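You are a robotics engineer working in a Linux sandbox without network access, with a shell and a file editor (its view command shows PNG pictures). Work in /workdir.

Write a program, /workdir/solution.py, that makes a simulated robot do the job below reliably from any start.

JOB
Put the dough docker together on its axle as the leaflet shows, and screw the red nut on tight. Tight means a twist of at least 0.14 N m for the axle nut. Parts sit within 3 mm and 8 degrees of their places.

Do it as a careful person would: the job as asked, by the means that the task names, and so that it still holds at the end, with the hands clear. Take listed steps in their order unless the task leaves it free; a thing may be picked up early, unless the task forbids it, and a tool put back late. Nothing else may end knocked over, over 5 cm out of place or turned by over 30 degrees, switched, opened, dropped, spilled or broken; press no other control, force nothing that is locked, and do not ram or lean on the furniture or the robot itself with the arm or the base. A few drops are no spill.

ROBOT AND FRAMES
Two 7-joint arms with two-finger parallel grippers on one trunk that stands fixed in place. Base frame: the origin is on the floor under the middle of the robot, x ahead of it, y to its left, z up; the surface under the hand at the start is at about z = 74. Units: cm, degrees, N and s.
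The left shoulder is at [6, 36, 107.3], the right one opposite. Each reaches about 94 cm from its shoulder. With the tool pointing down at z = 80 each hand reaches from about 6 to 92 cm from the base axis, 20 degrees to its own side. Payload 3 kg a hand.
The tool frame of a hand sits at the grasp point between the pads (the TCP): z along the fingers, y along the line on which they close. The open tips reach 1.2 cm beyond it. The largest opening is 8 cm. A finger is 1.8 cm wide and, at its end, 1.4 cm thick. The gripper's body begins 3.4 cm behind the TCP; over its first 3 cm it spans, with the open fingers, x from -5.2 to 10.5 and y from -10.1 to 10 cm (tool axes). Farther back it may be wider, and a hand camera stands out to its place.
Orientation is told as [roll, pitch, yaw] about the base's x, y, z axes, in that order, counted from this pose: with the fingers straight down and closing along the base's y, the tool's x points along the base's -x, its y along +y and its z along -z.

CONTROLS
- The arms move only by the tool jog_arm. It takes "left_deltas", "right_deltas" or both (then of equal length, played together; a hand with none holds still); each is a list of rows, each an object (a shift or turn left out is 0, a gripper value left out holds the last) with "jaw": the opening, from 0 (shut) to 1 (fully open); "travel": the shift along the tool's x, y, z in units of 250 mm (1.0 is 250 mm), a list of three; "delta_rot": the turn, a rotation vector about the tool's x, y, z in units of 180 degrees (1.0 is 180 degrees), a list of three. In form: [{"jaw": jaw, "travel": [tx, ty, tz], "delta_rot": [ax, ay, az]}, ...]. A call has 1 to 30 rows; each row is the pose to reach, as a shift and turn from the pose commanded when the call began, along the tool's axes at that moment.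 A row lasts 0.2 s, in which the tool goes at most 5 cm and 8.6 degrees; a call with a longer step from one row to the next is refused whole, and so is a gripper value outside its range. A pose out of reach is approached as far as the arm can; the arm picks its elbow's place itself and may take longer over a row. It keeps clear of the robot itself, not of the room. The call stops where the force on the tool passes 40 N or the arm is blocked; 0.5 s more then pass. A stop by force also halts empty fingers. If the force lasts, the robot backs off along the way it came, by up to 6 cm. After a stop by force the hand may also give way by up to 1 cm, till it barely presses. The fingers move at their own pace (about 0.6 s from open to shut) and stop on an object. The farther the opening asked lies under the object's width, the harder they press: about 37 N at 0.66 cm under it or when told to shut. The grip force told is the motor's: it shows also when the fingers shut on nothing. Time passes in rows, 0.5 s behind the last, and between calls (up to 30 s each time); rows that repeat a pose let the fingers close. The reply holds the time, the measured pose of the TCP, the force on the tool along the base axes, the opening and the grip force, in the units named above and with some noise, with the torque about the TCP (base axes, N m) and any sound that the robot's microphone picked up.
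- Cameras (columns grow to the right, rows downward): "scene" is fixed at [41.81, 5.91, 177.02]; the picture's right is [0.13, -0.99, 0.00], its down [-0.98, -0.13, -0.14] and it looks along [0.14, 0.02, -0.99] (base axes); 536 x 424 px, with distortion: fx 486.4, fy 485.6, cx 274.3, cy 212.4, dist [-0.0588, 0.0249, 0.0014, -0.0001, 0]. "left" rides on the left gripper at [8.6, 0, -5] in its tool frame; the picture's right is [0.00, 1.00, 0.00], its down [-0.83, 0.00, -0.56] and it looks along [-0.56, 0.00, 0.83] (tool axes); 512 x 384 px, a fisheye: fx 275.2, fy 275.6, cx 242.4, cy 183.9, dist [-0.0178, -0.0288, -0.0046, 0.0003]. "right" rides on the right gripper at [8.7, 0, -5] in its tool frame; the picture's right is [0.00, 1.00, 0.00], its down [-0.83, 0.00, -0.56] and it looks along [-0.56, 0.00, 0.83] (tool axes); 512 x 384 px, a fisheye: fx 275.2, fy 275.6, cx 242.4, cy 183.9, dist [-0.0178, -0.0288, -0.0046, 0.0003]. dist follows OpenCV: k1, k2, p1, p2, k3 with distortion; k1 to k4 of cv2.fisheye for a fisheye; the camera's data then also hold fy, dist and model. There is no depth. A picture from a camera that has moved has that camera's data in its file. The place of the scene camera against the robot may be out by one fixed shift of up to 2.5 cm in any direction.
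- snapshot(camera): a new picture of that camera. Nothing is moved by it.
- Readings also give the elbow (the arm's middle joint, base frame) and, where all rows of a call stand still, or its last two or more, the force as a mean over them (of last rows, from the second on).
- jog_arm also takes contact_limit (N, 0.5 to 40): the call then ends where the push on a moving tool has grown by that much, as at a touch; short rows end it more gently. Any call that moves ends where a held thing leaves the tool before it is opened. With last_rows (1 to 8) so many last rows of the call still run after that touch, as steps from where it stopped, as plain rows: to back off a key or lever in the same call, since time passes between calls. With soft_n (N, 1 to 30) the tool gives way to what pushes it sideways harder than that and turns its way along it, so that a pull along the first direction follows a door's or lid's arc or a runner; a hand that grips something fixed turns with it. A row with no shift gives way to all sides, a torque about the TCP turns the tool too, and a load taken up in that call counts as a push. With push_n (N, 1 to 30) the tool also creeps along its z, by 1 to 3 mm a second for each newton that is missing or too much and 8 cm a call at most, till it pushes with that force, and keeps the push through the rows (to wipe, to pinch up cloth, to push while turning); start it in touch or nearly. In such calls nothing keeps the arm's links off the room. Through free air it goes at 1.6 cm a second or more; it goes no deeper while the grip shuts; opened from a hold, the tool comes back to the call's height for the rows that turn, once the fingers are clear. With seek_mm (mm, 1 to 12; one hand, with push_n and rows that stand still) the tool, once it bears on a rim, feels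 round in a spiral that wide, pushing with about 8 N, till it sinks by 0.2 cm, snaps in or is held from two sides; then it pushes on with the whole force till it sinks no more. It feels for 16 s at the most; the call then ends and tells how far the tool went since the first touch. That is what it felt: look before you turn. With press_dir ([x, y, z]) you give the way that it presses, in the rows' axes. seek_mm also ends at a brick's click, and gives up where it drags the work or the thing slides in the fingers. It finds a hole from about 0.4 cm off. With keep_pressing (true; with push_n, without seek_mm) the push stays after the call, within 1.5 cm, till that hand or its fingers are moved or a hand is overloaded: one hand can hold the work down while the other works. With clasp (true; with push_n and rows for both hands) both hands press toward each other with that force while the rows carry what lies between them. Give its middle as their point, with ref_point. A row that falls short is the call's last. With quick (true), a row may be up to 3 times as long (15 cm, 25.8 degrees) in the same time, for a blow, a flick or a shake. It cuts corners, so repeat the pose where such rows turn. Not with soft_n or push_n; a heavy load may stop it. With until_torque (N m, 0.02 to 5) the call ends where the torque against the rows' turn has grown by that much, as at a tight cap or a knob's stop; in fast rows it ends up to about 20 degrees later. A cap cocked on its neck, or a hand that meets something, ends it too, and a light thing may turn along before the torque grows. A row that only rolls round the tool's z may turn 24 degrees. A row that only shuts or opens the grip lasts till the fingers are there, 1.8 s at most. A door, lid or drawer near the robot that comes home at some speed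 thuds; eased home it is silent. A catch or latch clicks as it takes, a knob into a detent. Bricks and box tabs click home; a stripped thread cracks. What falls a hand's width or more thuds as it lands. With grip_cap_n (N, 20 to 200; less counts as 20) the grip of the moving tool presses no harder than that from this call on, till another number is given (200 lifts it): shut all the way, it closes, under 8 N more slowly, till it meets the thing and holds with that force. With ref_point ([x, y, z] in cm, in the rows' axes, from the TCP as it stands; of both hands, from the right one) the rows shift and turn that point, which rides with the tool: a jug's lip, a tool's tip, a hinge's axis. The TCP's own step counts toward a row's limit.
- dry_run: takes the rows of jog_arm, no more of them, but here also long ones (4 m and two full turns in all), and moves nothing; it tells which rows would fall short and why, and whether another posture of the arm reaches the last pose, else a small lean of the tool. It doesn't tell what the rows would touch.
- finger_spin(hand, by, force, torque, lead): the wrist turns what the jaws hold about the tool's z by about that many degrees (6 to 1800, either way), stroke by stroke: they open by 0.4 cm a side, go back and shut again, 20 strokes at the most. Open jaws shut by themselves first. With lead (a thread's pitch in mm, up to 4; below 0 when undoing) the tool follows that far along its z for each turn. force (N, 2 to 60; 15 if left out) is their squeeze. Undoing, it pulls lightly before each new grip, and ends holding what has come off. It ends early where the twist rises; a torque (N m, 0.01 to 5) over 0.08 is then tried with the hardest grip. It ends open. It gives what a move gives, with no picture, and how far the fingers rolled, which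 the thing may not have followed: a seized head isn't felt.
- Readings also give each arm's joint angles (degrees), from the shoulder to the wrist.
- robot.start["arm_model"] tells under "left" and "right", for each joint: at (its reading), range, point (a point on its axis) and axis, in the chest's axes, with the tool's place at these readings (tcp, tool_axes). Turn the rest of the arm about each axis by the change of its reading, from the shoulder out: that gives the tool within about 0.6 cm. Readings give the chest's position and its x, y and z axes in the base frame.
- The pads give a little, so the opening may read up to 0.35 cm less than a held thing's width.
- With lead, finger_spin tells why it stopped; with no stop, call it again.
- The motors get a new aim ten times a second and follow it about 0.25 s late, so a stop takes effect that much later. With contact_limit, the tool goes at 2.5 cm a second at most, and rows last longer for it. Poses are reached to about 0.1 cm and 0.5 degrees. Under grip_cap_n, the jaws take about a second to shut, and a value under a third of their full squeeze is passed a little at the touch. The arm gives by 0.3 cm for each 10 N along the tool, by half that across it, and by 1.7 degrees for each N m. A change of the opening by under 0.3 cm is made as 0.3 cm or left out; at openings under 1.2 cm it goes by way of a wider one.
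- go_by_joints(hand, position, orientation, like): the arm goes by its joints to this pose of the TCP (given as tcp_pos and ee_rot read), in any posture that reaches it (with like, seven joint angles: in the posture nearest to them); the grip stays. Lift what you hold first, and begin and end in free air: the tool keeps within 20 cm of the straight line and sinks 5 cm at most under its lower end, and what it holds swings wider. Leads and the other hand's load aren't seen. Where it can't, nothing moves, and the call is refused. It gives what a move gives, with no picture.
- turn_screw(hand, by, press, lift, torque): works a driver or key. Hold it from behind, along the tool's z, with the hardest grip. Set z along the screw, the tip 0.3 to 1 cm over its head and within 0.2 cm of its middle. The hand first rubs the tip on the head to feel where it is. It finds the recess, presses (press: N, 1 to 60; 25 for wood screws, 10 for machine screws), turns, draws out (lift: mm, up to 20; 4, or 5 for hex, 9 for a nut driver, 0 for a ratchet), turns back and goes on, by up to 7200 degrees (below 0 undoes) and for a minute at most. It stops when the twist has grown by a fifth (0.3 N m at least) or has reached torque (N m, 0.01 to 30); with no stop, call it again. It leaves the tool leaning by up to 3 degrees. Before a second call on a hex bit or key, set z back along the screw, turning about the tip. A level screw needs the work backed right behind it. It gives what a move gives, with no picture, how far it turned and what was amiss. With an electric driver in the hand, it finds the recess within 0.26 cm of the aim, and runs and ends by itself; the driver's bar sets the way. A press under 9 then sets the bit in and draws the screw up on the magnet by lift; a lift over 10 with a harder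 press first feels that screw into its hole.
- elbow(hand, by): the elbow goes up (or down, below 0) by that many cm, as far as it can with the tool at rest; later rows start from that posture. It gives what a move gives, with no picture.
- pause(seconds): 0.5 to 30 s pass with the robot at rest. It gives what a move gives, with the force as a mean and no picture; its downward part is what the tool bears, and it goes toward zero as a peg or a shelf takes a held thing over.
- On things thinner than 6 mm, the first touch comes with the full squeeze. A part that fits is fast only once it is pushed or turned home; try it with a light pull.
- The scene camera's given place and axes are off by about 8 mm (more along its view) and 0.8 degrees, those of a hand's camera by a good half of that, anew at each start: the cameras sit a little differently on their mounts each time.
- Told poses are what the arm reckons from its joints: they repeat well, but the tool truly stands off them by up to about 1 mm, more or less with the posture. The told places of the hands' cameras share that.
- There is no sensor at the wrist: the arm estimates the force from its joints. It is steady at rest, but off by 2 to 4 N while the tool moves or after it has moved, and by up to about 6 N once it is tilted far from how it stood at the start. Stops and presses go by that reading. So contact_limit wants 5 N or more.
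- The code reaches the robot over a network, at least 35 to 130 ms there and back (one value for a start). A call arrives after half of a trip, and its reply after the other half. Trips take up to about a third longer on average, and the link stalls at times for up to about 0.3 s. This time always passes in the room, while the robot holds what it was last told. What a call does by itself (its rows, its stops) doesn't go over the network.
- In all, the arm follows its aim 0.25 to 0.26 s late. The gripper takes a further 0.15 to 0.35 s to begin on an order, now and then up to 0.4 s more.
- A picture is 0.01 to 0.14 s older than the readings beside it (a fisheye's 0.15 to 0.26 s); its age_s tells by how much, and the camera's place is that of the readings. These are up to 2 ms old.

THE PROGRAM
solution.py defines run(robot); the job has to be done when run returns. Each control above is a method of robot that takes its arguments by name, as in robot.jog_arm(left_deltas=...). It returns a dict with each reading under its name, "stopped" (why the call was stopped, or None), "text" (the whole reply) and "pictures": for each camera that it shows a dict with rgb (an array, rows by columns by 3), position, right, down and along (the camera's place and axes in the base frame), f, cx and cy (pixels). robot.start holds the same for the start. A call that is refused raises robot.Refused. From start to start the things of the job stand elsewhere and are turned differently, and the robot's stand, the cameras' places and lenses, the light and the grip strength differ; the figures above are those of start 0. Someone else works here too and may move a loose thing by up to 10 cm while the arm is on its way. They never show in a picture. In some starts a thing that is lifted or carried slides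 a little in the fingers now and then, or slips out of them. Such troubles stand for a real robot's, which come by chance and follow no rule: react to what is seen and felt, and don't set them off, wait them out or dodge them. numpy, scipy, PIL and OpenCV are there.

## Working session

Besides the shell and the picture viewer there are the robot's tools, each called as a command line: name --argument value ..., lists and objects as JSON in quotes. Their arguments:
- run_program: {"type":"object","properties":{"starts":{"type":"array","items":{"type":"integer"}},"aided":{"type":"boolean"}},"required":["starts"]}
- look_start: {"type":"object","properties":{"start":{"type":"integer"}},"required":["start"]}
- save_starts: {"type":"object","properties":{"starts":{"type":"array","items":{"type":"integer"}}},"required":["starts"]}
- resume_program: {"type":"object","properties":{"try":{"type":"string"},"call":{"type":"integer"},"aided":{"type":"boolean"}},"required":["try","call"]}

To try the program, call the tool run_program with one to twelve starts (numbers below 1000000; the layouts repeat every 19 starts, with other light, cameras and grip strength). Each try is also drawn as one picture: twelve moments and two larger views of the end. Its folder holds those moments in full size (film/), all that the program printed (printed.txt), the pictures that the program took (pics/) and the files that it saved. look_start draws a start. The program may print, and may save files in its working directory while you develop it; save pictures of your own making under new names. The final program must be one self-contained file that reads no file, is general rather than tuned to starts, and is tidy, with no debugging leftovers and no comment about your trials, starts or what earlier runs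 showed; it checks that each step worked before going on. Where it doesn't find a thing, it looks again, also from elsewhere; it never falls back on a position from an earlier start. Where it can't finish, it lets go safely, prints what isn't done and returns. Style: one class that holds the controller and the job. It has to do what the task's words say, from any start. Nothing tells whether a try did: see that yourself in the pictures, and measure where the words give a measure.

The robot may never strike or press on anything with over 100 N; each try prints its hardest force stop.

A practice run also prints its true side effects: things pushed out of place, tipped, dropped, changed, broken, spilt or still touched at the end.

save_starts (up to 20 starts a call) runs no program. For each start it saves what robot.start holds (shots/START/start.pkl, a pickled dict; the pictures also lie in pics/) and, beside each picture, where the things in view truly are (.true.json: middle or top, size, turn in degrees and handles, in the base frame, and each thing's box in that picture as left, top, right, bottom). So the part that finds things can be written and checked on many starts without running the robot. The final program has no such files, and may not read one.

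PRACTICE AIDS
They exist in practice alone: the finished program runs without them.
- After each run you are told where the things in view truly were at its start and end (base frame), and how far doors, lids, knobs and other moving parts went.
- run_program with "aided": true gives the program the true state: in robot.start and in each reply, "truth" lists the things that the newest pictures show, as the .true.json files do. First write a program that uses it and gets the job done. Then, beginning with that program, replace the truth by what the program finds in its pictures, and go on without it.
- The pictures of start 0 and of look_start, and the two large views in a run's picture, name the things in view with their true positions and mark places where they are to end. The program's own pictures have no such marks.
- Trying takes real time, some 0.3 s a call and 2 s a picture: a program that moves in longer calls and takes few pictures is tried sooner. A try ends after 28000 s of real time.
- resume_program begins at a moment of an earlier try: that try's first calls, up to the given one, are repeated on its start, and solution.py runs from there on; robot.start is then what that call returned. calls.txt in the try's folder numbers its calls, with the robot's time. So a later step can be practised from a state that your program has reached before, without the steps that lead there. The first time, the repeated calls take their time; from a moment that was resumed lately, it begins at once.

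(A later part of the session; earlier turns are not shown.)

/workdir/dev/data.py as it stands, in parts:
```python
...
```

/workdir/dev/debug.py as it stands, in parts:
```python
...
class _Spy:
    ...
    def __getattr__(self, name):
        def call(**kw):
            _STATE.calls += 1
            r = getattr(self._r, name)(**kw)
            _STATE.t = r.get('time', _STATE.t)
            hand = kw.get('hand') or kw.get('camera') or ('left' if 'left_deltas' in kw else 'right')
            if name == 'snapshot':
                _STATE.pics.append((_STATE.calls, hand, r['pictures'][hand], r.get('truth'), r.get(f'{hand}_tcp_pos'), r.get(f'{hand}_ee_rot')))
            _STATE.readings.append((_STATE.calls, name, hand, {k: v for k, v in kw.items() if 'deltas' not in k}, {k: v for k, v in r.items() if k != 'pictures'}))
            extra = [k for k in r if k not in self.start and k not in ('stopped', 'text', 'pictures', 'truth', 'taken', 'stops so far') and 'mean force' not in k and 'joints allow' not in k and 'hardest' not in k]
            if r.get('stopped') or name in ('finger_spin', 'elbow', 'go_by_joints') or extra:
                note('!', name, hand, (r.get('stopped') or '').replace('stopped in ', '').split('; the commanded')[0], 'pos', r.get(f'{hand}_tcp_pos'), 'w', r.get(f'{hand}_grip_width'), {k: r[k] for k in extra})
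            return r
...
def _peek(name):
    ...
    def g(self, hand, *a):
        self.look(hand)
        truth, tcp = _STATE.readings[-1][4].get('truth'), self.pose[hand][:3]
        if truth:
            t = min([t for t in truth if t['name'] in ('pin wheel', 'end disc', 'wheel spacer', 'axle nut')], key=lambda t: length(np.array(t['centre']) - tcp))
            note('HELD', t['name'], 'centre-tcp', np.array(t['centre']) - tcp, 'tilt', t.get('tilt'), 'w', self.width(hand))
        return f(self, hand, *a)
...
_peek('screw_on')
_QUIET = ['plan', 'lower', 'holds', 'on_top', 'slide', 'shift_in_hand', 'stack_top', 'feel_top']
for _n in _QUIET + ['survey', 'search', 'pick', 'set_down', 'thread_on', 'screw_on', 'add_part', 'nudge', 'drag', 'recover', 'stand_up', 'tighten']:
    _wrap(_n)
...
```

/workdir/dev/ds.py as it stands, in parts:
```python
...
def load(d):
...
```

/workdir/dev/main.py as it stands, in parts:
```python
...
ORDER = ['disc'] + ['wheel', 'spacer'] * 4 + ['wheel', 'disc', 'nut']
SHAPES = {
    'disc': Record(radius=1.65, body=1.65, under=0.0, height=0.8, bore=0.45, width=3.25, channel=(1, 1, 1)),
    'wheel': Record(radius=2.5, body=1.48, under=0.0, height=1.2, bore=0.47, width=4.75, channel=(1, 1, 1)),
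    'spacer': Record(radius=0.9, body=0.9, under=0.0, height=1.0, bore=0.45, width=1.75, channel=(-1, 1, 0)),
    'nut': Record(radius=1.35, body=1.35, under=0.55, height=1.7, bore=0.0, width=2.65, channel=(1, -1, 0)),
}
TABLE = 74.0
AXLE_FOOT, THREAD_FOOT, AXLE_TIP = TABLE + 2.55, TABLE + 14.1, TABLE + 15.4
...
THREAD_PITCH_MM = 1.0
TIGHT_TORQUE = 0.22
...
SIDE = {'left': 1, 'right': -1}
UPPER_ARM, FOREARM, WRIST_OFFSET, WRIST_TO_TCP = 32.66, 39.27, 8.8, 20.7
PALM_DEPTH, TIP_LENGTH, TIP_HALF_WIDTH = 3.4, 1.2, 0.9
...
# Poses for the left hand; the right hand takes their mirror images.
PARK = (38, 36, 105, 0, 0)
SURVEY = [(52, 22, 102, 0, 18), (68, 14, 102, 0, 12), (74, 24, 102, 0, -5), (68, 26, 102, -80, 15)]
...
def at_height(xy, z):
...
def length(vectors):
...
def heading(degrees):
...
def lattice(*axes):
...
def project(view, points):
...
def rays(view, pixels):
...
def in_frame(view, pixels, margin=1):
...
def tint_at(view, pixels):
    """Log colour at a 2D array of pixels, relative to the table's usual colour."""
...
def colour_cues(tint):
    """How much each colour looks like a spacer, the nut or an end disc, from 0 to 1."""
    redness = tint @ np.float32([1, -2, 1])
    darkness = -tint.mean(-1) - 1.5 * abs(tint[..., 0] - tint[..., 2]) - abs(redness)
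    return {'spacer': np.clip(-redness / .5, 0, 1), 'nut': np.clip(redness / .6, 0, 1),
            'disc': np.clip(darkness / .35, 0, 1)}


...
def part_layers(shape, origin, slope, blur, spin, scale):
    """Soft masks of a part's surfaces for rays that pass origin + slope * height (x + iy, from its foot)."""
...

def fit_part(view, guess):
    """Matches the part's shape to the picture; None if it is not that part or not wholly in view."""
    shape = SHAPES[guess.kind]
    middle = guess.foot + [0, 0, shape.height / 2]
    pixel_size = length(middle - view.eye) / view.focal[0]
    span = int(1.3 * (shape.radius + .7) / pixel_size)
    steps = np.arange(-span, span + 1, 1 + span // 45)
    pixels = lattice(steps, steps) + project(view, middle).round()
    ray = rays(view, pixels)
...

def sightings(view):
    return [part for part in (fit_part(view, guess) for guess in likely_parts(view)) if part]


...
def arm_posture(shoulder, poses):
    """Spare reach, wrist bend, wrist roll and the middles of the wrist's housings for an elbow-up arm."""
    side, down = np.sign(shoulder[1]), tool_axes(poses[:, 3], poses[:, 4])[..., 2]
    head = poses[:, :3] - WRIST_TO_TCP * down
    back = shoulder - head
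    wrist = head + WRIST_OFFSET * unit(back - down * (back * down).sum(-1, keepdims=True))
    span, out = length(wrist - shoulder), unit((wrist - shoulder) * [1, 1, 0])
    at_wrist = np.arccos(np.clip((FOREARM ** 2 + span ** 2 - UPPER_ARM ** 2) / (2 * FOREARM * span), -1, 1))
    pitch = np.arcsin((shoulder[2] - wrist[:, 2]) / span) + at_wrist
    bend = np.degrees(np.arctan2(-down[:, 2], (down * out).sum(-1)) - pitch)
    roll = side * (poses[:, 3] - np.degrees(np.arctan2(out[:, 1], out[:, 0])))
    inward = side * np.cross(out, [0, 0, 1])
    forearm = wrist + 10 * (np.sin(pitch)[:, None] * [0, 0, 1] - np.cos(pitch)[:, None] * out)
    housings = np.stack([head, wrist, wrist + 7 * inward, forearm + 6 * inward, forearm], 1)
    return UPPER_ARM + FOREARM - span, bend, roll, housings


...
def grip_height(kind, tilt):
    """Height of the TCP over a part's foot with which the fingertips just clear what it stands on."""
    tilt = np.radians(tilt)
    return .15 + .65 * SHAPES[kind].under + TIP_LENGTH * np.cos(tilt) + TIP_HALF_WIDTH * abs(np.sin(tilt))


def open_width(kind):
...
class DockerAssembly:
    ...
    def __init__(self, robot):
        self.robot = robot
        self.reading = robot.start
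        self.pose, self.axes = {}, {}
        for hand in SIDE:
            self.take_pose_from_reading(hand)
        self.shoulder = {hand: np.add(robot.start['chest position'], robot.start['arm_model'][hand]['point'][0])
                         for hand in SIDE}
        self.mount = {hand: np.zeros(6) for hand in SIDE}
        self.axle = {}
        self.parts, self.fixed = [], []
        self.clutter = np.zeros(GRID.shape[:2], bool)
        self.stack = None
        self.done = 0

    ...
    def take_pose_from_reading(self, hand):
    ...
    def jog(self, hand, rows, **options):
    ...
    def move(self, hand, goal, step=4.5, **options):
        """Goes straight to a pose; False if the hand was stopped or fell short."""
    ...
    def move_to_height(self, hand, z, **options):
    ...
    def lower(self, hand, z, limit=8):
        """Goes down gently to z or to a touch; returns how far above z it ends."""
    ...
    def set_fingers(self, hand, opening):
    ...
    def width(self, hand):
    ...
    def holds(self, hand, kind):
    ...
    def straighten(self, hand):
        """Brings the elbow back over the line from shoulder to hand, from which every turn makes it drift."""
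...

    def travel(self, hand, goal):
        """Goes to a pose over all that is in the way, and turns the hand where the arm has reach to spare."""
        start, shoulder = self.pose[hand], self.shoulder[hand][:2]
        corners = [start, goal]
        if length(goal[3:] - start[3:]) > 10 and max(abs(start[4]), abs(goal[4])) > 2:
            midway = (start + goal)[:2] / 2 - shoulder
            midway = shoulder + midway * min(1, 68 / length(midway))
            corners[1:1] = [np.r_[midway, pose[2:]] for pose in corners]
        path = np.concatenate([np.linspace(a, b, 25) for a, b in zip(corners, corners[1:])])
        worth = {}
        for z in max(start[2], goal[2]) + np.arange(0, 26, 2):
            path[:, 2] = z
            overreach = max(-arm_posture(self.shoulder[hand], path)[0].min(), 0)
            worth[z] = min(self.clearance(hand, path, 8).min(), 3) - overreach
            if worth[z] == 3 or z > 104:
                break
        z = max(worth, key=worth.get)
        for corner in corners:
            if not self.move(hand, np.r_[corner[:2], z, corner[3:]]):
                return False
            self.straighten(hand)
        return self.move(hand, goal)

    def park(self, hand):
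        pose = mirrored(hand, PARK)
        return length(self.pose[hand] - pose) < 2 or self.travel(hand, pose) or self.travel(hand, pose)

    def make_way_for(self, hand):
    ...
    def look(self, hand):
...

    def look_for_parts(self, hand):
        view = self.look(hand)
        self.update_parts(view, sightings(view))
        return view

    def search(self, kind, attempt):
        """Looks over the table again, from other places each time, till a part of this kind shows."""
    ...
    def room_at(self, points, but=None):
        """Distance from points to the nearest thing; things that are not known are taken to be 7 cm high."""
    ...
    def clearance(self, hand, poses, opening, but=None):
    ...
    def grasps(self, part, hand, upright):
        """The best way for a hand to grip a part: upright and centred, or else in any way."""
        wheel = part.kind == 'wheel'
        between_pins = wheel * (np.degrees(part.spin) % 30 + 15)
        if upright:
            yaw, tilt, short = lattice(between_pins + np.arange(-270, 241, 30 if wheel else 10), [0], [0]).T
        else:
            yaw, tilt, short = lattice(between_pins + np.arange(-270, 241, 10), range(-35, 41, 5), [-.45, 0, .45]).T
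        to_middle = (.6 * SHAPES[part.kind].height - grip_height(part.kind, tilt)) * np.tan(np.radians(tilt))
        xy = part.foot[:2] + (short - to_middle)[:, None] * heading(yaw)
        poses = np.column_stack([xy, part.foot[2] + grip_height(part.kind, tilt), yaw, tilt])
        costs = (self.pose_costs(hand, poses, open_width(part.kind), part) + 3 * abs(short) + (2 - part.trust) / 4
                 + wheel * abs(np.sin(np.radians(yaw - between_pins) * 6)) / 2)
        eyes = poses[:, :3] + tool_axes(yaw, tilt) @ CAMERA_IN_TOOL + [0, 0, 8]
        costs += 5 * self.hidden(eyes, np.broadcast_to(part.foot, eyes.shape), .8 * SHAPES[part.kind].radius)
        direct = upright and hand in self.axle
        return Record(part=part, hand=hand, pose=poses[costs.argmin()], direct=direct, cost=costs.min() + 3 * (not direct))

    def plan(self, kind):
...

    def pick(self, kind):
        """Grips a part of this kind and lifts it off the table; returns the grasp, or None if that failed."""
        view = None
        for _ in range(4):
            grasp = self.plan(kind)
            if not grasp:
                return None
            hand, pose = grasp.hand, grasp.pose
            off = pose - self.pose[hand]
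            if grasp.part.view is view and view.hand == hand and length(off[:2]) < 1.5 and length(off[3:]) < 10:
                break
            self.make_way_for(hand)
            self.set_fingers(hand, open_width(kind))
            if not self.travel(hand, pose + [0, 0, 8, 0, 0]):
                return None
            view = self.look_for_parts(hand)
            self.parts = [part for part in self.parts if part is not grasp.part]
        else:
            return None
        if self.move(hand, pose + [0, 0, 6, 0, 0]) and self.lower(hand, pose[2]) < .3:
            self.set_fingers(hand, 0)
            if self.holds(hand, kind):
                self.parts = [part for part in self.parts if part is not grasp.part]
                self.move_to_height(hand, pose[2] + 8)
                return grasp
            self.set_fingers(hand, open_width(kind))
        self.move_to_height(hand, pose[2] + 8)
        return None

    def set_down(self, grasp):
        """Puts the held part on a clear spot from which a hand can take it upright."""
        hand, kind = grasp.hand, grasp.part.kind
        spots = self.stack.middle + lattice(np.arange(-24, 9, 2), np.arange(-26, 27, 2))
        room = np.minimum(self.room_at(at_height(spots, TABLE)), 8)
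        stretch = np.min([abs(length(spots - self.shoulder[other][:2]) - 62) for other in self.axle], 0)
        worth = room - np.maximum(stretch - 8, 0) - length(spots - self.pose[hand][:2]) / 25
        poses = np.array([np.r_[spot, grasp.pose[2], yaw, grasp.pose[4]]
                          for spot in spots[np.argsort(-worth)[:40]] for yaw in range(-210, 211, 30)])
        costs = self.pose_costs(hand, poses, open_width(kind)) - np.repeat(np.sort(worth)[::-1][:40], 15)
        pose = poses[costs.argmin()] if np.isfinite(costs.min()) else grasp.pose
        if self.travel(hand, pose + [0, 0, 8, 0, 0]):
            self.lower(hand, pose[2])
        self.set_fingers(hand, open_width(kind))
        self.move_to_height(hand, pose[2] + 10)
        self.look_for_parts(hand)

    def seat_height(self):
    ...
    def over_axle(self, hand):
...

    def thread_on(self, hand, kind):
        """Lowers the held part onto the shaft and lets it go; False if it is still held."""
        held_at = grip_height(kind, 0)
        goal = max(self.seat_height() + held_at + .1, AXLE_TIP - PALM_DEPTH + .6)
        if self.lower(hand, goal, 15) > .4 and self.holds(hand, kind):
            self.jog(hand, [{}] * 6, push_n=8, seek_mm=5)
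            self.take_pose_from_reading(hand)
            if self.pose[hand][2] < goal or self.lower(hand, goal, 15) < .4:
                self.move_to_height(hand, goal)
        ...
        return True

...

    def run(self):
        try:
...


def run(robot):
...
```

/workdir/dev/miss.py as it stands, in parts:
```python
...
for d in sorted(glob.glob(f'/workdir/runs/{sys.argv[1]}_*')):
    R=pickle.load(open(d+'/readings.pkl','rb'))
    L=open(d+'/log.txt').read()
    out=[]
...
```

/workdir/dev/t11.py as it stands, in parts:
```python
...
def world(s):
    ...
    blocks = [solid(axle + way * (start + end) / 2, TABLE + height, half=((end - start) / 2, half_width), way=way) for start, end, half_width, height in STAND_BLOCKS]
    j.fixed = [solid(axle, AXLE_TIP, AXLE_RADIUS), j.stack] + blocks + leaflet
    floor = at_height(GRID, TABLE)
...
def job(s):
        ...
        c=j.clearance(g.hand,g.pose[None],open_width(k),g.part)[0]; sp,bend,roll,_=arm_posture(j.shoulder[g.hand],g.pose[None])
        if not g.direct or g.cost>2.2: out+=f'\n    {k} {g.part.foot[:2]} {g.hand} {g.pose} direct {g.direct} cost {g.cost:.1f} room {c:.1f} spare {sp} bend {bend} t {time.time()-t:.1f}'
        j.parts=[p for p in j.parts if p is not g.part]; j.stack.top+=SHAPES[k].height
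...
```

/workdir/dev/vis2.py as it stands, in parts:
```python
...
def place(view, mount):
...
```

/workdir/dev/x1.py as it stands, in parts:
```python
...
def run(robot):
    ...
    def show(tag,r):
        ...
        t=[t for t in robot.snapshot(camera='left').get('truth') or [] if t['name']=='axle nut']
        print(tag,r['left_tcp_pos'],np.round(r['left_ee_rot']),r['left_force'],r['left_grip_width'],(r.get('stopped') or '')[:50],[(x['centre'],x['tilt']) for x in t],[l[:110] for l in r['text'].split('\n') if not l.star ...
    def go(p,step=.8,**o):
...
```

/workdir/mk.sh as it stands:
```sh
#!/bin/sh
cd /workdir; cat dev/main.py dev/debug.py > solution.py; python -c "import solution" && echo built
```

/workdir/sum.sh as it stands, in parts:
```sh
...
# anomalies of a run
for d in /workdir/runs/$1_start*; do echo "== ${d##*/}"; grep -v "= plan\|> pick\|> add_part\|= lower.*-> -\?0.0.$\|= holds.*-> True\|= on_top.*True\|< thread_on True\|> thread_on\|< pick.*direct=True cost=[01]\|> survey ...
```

```bash
cd /workdir && cp dev/main.py dev/main_v1.py && python - <<'E'
s=open('dev/main.py').read()
def rep(a,b,n=1):
    global s
    assert s.count(a)==n,(s.count(a),a)
    s=s.replace(a,b)
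def between(a,b,new):
    global s
    i=s.index(a); j=s.index(b,i); s=s[:i]+new+s[j:]

between("SHAPES = {","TABLE = 74.0",'''SHAPES = {
    'disc': Record(radius=1.65, body=1.65, under=0.0, height=0.8, bore=0.45, width=3.25, channel=(1, 1, 1), misfit=.34),
    'wheel': Record(radius=2.5, body=1.48, under=0.0, height=1.2, bore=0.47, width=4.75, channel=(1, 1, 1), misfit=.52),
    'spacer': Record(radius=0.9, body=0.93, under=0.0, height=1.0, bore=0.45, width=1.75, channel=(-1, 1, 0), misfit=.3),
    'nut': Record(radius=1.35, body=1.35, under=0.55, height=1.7, bore=0.0, width=2.65, channel=(1, -1, 0), misfit=.2),
}
''')
rep("PARK = (38, 36, 105, 0, 0)","PARK = (53, 35, 112, 0, 0)")
between("def fit_part(view, guess):","def sightings(view):",'''def match_shape(view, guess, margin, least_blur, sizing):
    """Matches the part's shape to the picture; None if it is not wholly in view."""
    shape = SHAPES[guess.kind]
    middle = guess.foot + [0, 0, shape.height / 2]
    pixel_size = length(middle - view.eye) / view.focal[0]
    span = int(1.3 * (shape.radius + .9) / pixel_size)
    steps = np.arange(-span, span + 1, 1 + span // 48)
    pixels = lattice(steps, steps) + project(view, middle).round()
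    ray = rays(view, pixels)
    slope = (ray[:, 0] + 1j * ray[:, 1]) / ray[:, 2]
    origin = complex(*(view.eye - guess.foot)[:2]) + slope * (guess.foot[2] - view.eye[2])
    passes = np.minimum(abs(origin + slope * shape.under), abs(origin + slope * shape.height))
    near = passes < shape.radius + margin + 2 * pixel_size
    used = near & in_frame(view, pixels)
    if used.sum() < max(.85 * near.sum(), 30):
        return None
    seen = view.rgb[tuple(pixels[used, ::-1].astype(int).T)] @ (shape.channel / view.white)

    def errors(x):
        layers = part_layers(shape, origin[used] - complex(*x[:2]), slope[used], max(1.4 * pixel_size, least_blur),
                             guess.spin + x[2], 1 + sizing * x[3])
        shades = np.linalg.solve(layers.T @ layers + 1e-3 * np.eye(layers.shape[1]), layers.T @ seen)
        return np.r_[(layers @ shades - seen) / (seen.std() + 1e-6), x[2:]]

    best = least_squares(errors, np.zeros(4), method='lm', xtol=1e-2, ftol=1e-3, max_nfev=60)
    foot = guess.foot + [*best.x[:2], 0]
    return Record(kind=guess.kind, foot=foot, spin=guess.spin + best.x[2], view=view, misfit=best.fun.std(),
                  oversize=best.x[3], pixel=project(view, foot + [0, 0, .7 * shape.height]))


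def fit_part(view, guess):
    """The part's exact place, first roughly and then finely; None if it is not that part."""
    rough = match_shape(view, guess, .6, .2, False)
    part = rough and match_shape(view, rough, .3, 0, True)
    return part if part and part.misfit < SHAPES[part.kind].misfit and -.06 < part.oversize < .08 else None


''')
rep('''    forearm = wrist + 10 * (np.sin(pitch)[:, None] * [0, 0, 1] - np.cos(pitch)[:, None] * out)
    housings = np.stack([head, wrist, wrist + 7 * inward, forearm + 6 * inward, forearm], 1)
''','''    up_arm = np.sin(pitch)[:, None] * [0, 0, 1] - np.cos(pitch)[:, None] * out
    housings = np.stack([head] + [wrist + up * up_arm + aside * inward
                                  for up, aside in [(0, 0), (0, 7), (10, 6), (10, 0), (FOREARM, -6.5)]], 1)
''')
rep("the middles of the wrist's housings for","the middles of the joints' housings for")
rep("return .15 + .65 *","return .25 + .55 *")
between("    def travel(self, hand, goal):","    def park(self, hand):",'''    def cross(self, hand, goal, lowest):
        """Goes over to the goal's place and turn, as low as all that is in the way allows."""
        path, worth = np.linspace(self.pose[hand], goal, 25), {}
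        for z in np.arange(lowest, max(lowest, 104) + .1, 1.5):
            path[:, 2] = z
            room = min(self.clearance(hand, path, 8).min(), self.room_at(path[:, :3]).min() - 2.5, 2.5)
            overreach = max(.3 - arm_posture(self.shoulder[hand], path)[0].min(), 0)
            worth[z] = room - 5 * overreach - z / 20
            if room == 2.5:
                break
        z = max(worth, key=worth.get)
        arrived = self.move_to_height(hand, z) and self.move(hand, np.r_[goal[:2], z, goal[3:]])
        self.straighten(hand)
        return arrived

    def travel(self, hand, goal):
        """Goes to a pose; larger turns are made where the arm has room and reach to spare."""
        start, shoulder = self.pose[hand], self.shoulder[hand][:2]
        legs = [(goal, max(start[2], goal[2]))]
        if length((goal - start)[:2]) > 12 or length((goal - start)[3:]) > 25:
            midway = (start + goal)[:2] / 2 - shoulder
            inward = np.clip(-SIDE[hand] * np.degrees(np.arctan2(midway[1], midway[0])), 18, 45)
            midway = shoulder + np.clip(length(midway), 52, 66) * heading(-SIDE[hand] * inward)
            legs = [(np.r_[midway, start[2:]], start[2]), (np.r_[midway, goal[2:]], min(start[2], goal[2])),
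                    (goal, min(goal[2], max(start[2], 100)))]
        return all(self.cross(hand, *leg) for leg in legs) and self.move(hand, goal)

''')
rep('''        direct = upright and hand in self.axle
''','''        for failed in self.failed[hand]:
            costs += 2 * (length((poses - failed) / [3, 3, 3, 35, 15]) < 1)
        direct = upright and hand in self.axle
''')
rep('''        self.axle = {}
''','''        self.axle = {}
        self.failed = {hand: [] for hand in SIDE}
''')
between("    def pick(self, kind):","    def set_down(self, grasp):",'''    def approach(self, kind):
        """Brings a hand over a part of this kind, as seen in a close picture; returns the grasp or None."""
        view = None
        for _ in range(5):
            grasp = self.plan(kind)
            if not grasp:
                break
            hand, off = grasp.hand, grasp.pose - self.pose[grasp.hand]
            if grasp.part.view is view and view.hand == hand and length(off[:2]) < 1.5 and length(off[3:]) < 10:
                return grasp
            self.make_way_for(hand)
            self.set_fingers(hand, open_width(kind))
            if self.travel(hand, grasp.pose + [0, 0, 8, 0, 0]):
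                view = self.look_for_parts(hand)
                if not any(part is grasp.part for part in self.parts):
                    continue
                self.forget(grasp.part)
            self.failed[hand].append(grasp.pose)
        return None

    def pick(self, grasp):
        """Grips the part and lifts it off the table."""
        hand, pose, kind = grasp.hand, grasp.pose, grasp.part.kind
        if self.move(hand, pose + [0, 0, 6, 0, 0]) and self.lower(hand, pose[2]) < .3:
            self.set_fingers(hand, 0)
        if self.holds(hand, kind):
            self.forget(grasp.part)
        else:
            self.set_fingers(hand, open_width(kind))
            self.failed[hand].append(pose)
        self.move_to_height(hand, pose[2] + 8)
        return self.holds(hand, kind)

''')
rep('''    def look_for_parts(self, hand):
''','''    def forget(self, gone):
        self.parts = [part for part in self.parts if part is not gone]

    def look_for_parts(self, hand):
''')
between("    def thread_on(self, hand, kind):","    def run(self):",'''    def feel_for_axle(self, hand):
        """Feels round with the held part till its hole takes the axle; returns how far it sank."""
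        start = self.pose[hand][2]
        self.jog(hand, [{}] * 6, push_n=8, seek_mm=5)
        self.take_pose_from_reading(hand)
        self.move(hand, np.r_[self.axle[hand], self.pose[hand][2], 0, 0], step=.2)
        return start - self.pose[hand][2]

    def thread_on(self, hand, kind):
        """Lowers the held part onto the shaft and lets it go; False if the hole was not found."""
        goal = max(self.seat_height() + grip_height(kind, 0) + .1, AXLE_TIP - PALM_DEPTH + .6)
        if self.lower(hand, goal, 15) > .4 and self.holds(hand, kind):
            self.feel_for_axle(hand)
            if self.lower(hand, goal, 15) > .4:
                return False
        self.set_fingers(hand, open_width(kind))
        return True

    def spin(self, hand, by):
        """Turns the nut; returns how far, and whether it was stopped by the twist."""
        self.move(hand, np.r_[self.axle[hand], self.seat_height() + 2, self.pose[hand][3], 0])
        self.reading = self.robot.finger_spin(hand=hand, by=by, force=15, torque=TIGHT_TORQUE, lead=THREAD_PITCH_MM)
        self.take_pose_from_reading(hand)
        return self.reading['fingers rolled'], 'rose to the torque' in self.reading['text']

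    def screw_on(self, hand):
        """Sets the held nut on the axle and turns it till it is tight; False if that failed."""
        on_tip = AXLE_TIP + grip_height('nut', 0)
        self.lower(hand, on_tip - 1, 6)
        if self.feel_for_axle(hand) < .25 and self.pose[hand][2] > on_tip - .35:
            return False
        self.set_fingers(hand, SHAPES['nut'].width + 1)
        tight = False
        for _ in range(8):
            turned, stopped = self.spin(hand, 720)
            tight = stopped and turned < 60
            if tight or self.width(hand) < 1:
                break
        self.set_fingers(hand, open_width('nut'))
        return tight

    def top_score(self, hand, kind):
        """How much the top of the stack looks like a part of this kind that lies in its place."""
        view, shape = self.look(hand), SHAPES[kind]
        toward = np.degrees(np.arctan2(*(view.eye[:2] - self.axle[hand])[::-1]))
        face = np.linspace(shape.bore + .15, shape.body - .15, 6)[:, None, None] * heading(toward + np.arange(-40, 41, 10))
        cues = colour_cues(tint_at(view, project(view, at_height(self.axle[hand] + face, self.seat_height() + shape.height))))
        cues['wheel'] = 1 - np.max(list(cues.values()), 0)
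        return cues[kind].mean()

    def on_top(self, hand, kind):
        return any(self.travel(hand, self.over_axle(hand) - [0, 0, 0, SIDE[hand] * yaw, 0])
                   and self.top_score(hand, kind) > .6 for yaw in (0, 60))

    def put_on(self, hand, kind):
        """Takes the held part to the axle and fits it; True if it is then seen in its place."""
        if not (self.travel(hand, self.over_axle(hand)) and self.holds(hand, kind)):
            return False
        fitted = self.screw_on(hand) if kind == 'nut' else self.thread_on(hand, kind)
        self.move_to_height(hand, AXLE_TIP + 4)
        return fitted and self.on_top(hand, kind)

    def add_part(self, kind):
        for attempt in range(12):
            if not self.plan(kind):
                self.search(kind, attempt)
            grasp = self.approach(kind)
            if not grasp:
                continue
            if self.pick(grasp) and grasp.direct and self.put_on(grasp.hand, kind):
                return
            if self.holds(grasp.hand, kind):
                self.set_down(grasp)
            self.look_for_parts(grasp.hand)
        raise RuntimeError(f'the {kind} could not be put on the axle')

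''')
rep('''        self.move_to_height(hand, pose[2] + 10)
        self.look_for_parts(hand)
''','''        self.move_to_height(hand, pose[2] + 10)
''')
open('dev/main.py','w').write(s)

s=open('dev/debug.py').read()
rep("and 'hardest' not in k]","and 'hardest' not in k and 'stopped in' not in k]")
rep("_QUIET = ['plan', 'lower', 'holds', 'on_top', 'slide', 'shift_in_hand', 'stack_top', 'feel_top']","_QUIET = ['plan', 'lower', 'holds', 'top_score', 'feel_for_axle', 'spin']")
rep("['survey', 'search', 'pick', 'set_down', 'thread_on', 'screw_on', 'add_part', 'nudge', 'drag', 'recover', 'stand_up', 'tighten']","['survey', 'search', 'approach', 'pick', 'set_down', 'thread_on', 'screw_on', 'add_part', 'lay_flat', 'find_askew', 'let_go']")
rep("or name in ('finger_spin', 'elbow', 'go_by_joints') or extra:","or name == 'elbow' or (extra and name != 'finger_spin'):")
open('dev/debug.py','w').write(s)
E
./mk.sh
cat > dev/sum.py <<'E'
"""compact summary of a batch: python dev/sum.py NNN [-v start]"""
import sys,glob,re,pickle,numpy as np
ORDER=['end disc']+['pin wheel','wheel spacer']*4+['pin wheel','end disc','axle nut']
for d in sorted(glob.glob(f'/workdir/runs/{sys.argv[1]}_start*'),key=lambda d:int(d.split('start')[1])):
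    try: L=open(d+'/log.txt').read().split('\n')
    except Exception: print(d,'no log'); continue
    R=pickle.load(open(d+'/readings.pkl','rb')); ev=[]; part=-1; tops=[]; spins=[]
    for l in L:
        w=l.split()
        if len(w)<3: continue
        n=w[0]
        if '> add_part' in l: part+=1
        tag=f'{part}@{n}'
        if '> search' in l: ev.append(f'{tag} search')
        elif '> lay_flat' in l: ev.append(f'{tag} LAY')
        elif '> set_down' in l: ev.append('sd')
        elif '< pick False' in l: ev.append(f'{tag} miss')
        elif 'left the tool' in l: ev.append(f'{tag} SLIP z={l.split("pos [")[1].split("]")[0].split()[2]}')
        elif '= feel_for_axle' in l: ev.append(f'{tag} seek {w[-1]}')
        elif '_on False' in l: ev.append(f'{tag} NOFIT')
        elif '= top_score' in l: tops.append(float(w[-1]))
        elif '= spin' in l: spins.append(w[-2].strip('[').split('.')[0]+'!'*('True' in l))
        elif ' ! ' in l and 'changed by as much' not in l and 'it sank' not in l and 'first touch' not in l and 'twist at' not in l: ev.append(tag+' '+re.sub(r'\s+',' ',l.split(' ! ')[1]).replace('jog_arm ','')[:150])
        elif '= lower' in l and float(l.split('->')[0].split()[5])<80 and float(w[-1])>.15: ev.append(f'{tag} touch {w[-1]}')
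        elif 'Traceback' in l: ev.append('TRACEBACK')
    ax=re.search(r"axle \{'\w+': array\(\[ *([-\d.]+) *, *([-\d.]+)",'\n'.join(L))
    el=max(r['left_elbow'][1] for *_,r in R if 'left_elbow' in r)
    F=max(max(np.linalg.norm(r[f'{h}_force']) for h in('left','right')) for *_,r in R if 'left_force' in r)
    out=[e for i,e in enumerate(ev) if i<14]
    print(d.split('start')[1],f'calls {len(R)} t {max(r.get("time",0) for *_,r in R):.0f} cpu {L[-2].split()[-1]} wall-elbow {float(ax[2])+50-el if ax else 0:.1f} F {F:.0f} top {min(tops,default=0):.2f} spin {" ".join(spins)} |','; '.join(out),f'(+{len(ev)-14})' if len(ev)>14 else '',open(d+'/printed.txt').read().strip()[:200])
E
python - <<'E'
import pickle
R=pickle.load(open('/workdir/runs/019_start103/readings.pkl','rb'))
r=[r for n,name,h,kw,r in R if name=='finger_spin'][0]; print([(k,v) for k,v in r.items() if k in('fingers rolled','strokes','stopped')])
E
```

```text
built
[('stopped', None), ('fingers rolled', 720.0), ('strokes', 5)]
```

```bash
cd /workdir/dev && export OMP_NUM_THREADS=1 OPENBLAS_NUM_THREADS=1 && sed -i 's/j.fixed = \[solid(axle, AXLE_TIP, AXLE_RADIUS), j.stack\] + blocks + leaflet/& + [solid(axle + m, 200, half=h) for m, h in [((WALL_BEHIND + 50, 0), (50, 100)), ((0, WALL_BESIDE + 50), (100, 50))]]/; s/if not g.direct or g.cost>2.2/if g.cost>5.5/' t11.py && time python t11.py | cut -c1-190
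```

```text
95 12 [-0.9 -1. ] [ 0. -1.] t 6.6 1.2 ['left', 'right']
    spacer [54.2 -7.1] right [54.1 -7.1 75.5 30.  -5. ] direct False cost 6.9 room 0.7 spare [24.8] bend [27.1] t 1.3
96 13 [ 0.5 -1.2] [ 0. -1.] t 6.0 1.1 ['left', 'right']
    spacer [69.  -2.1] right [ 69.4  -2.   75.7 190.  -20. ] direct False cost 8.3 room 0.8 spare [0.9] bend [93.2] t 1.1
97 12 [ 0.4 -0.3] [ 0. -1.] t 6.4 0.9 ['left', 'right']
98 12 [ 1.1 -0.7] [ 0. -1.] t 6.4 0.7 ['left', 'right']
99 12 [ 1.2 -0.1] [ 0. -1.] t 6.9 0.9 ['left', 'right']
100 12 [-0.8  0.7] [ 0. -1.] t 6.2 0.9 ['left', 'right']
    spacer [ 66.7 -12.9] right [ 66.2 -13.   75.7  10.  -25. ] direct False cost 6.0 room 1.3 spare [21.3] bend [6.4] t 0.8
    wheel [85.9 -1. ] right [ 85.4  -1.3  75.7 209.3  30. ] direct False cost 9.6 room 0.7 spare [0.9] bend [37.2] t 0.2
101 12 [0.2 0.6] [ 0. -1.] t 6.0 1.2 ['left', 'right']
102 12 [-0.6 -0.5] [ 0. -1.] t 6.1 1.3 ['left', 'right']
    wheel [91.2 24.4] left [ 90.5  25.2  75.7 -48.2 -30. ] direct False cost 8.5 room 1.4 spare [0.6] bend [48.] t 0.3
103 12 [-0.1  1.1] [ 0. -1.] t 7.2 1.5 ['left', 'right']
104 12 [ 0.5 -0.5] [ 0. -1.] t 6.1 0.8 ['left', 'right']
105 12 [0.7 1.2] [ 0. -1.] t 6.3 1.1 ['left', 'right']
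106 12 [0.7 0.4] [ 0. -1.] t 6.7 1.5 ['left', 'right']
107 12 [0.6 1.1] [ 0. -1.] t 6.1 1.2 ['left', 'right']
108 12 [0.9 0.6] [ 0. -1.] t 4.9 0.8 ['left', 'right']
    disc [57.3 -5.1] left [ 56.6  -5.2  75.7  10.  -30. ] direct False cost 5.9 room 1.3 spare [19.] bend [16.6] t 1.0
109 13 [ 0.  -0.7] [ 0. -1.] t 4.9 0.6 ['left', 'right']
110 12 [-0.7  0.5] [ 0. -1.] t 6.2 1.0 ['left', 'right']
    wheel [70.1 13.1] left [  70.6   13.5   75.6 -139.   -15. ] direct False cost 7.3 room 1.1 spare [8.6] bend [63.4] t 0.6
111 12 [1.4 0. ] [ 0. -1.] t 6.4 1.0 ['left', 'right']
112 12 [ 0.7 -0.5] [ 0. -1.] t 6.7 0.9 ['left', 'right']
    spacer [67.8 -2.8] right [ 68.6  -2.8  75.7 180.  -20. ] direct False cost 11.6 room 0.4 spare [2.4] bend [86.9] t 1.0
113 12 [1.2 0. ] [ 0. -1.] t 7.1 1.1 ['left', 'right']
real	2m20.864s
user	4m20.904s
sys	0m9.111s
```

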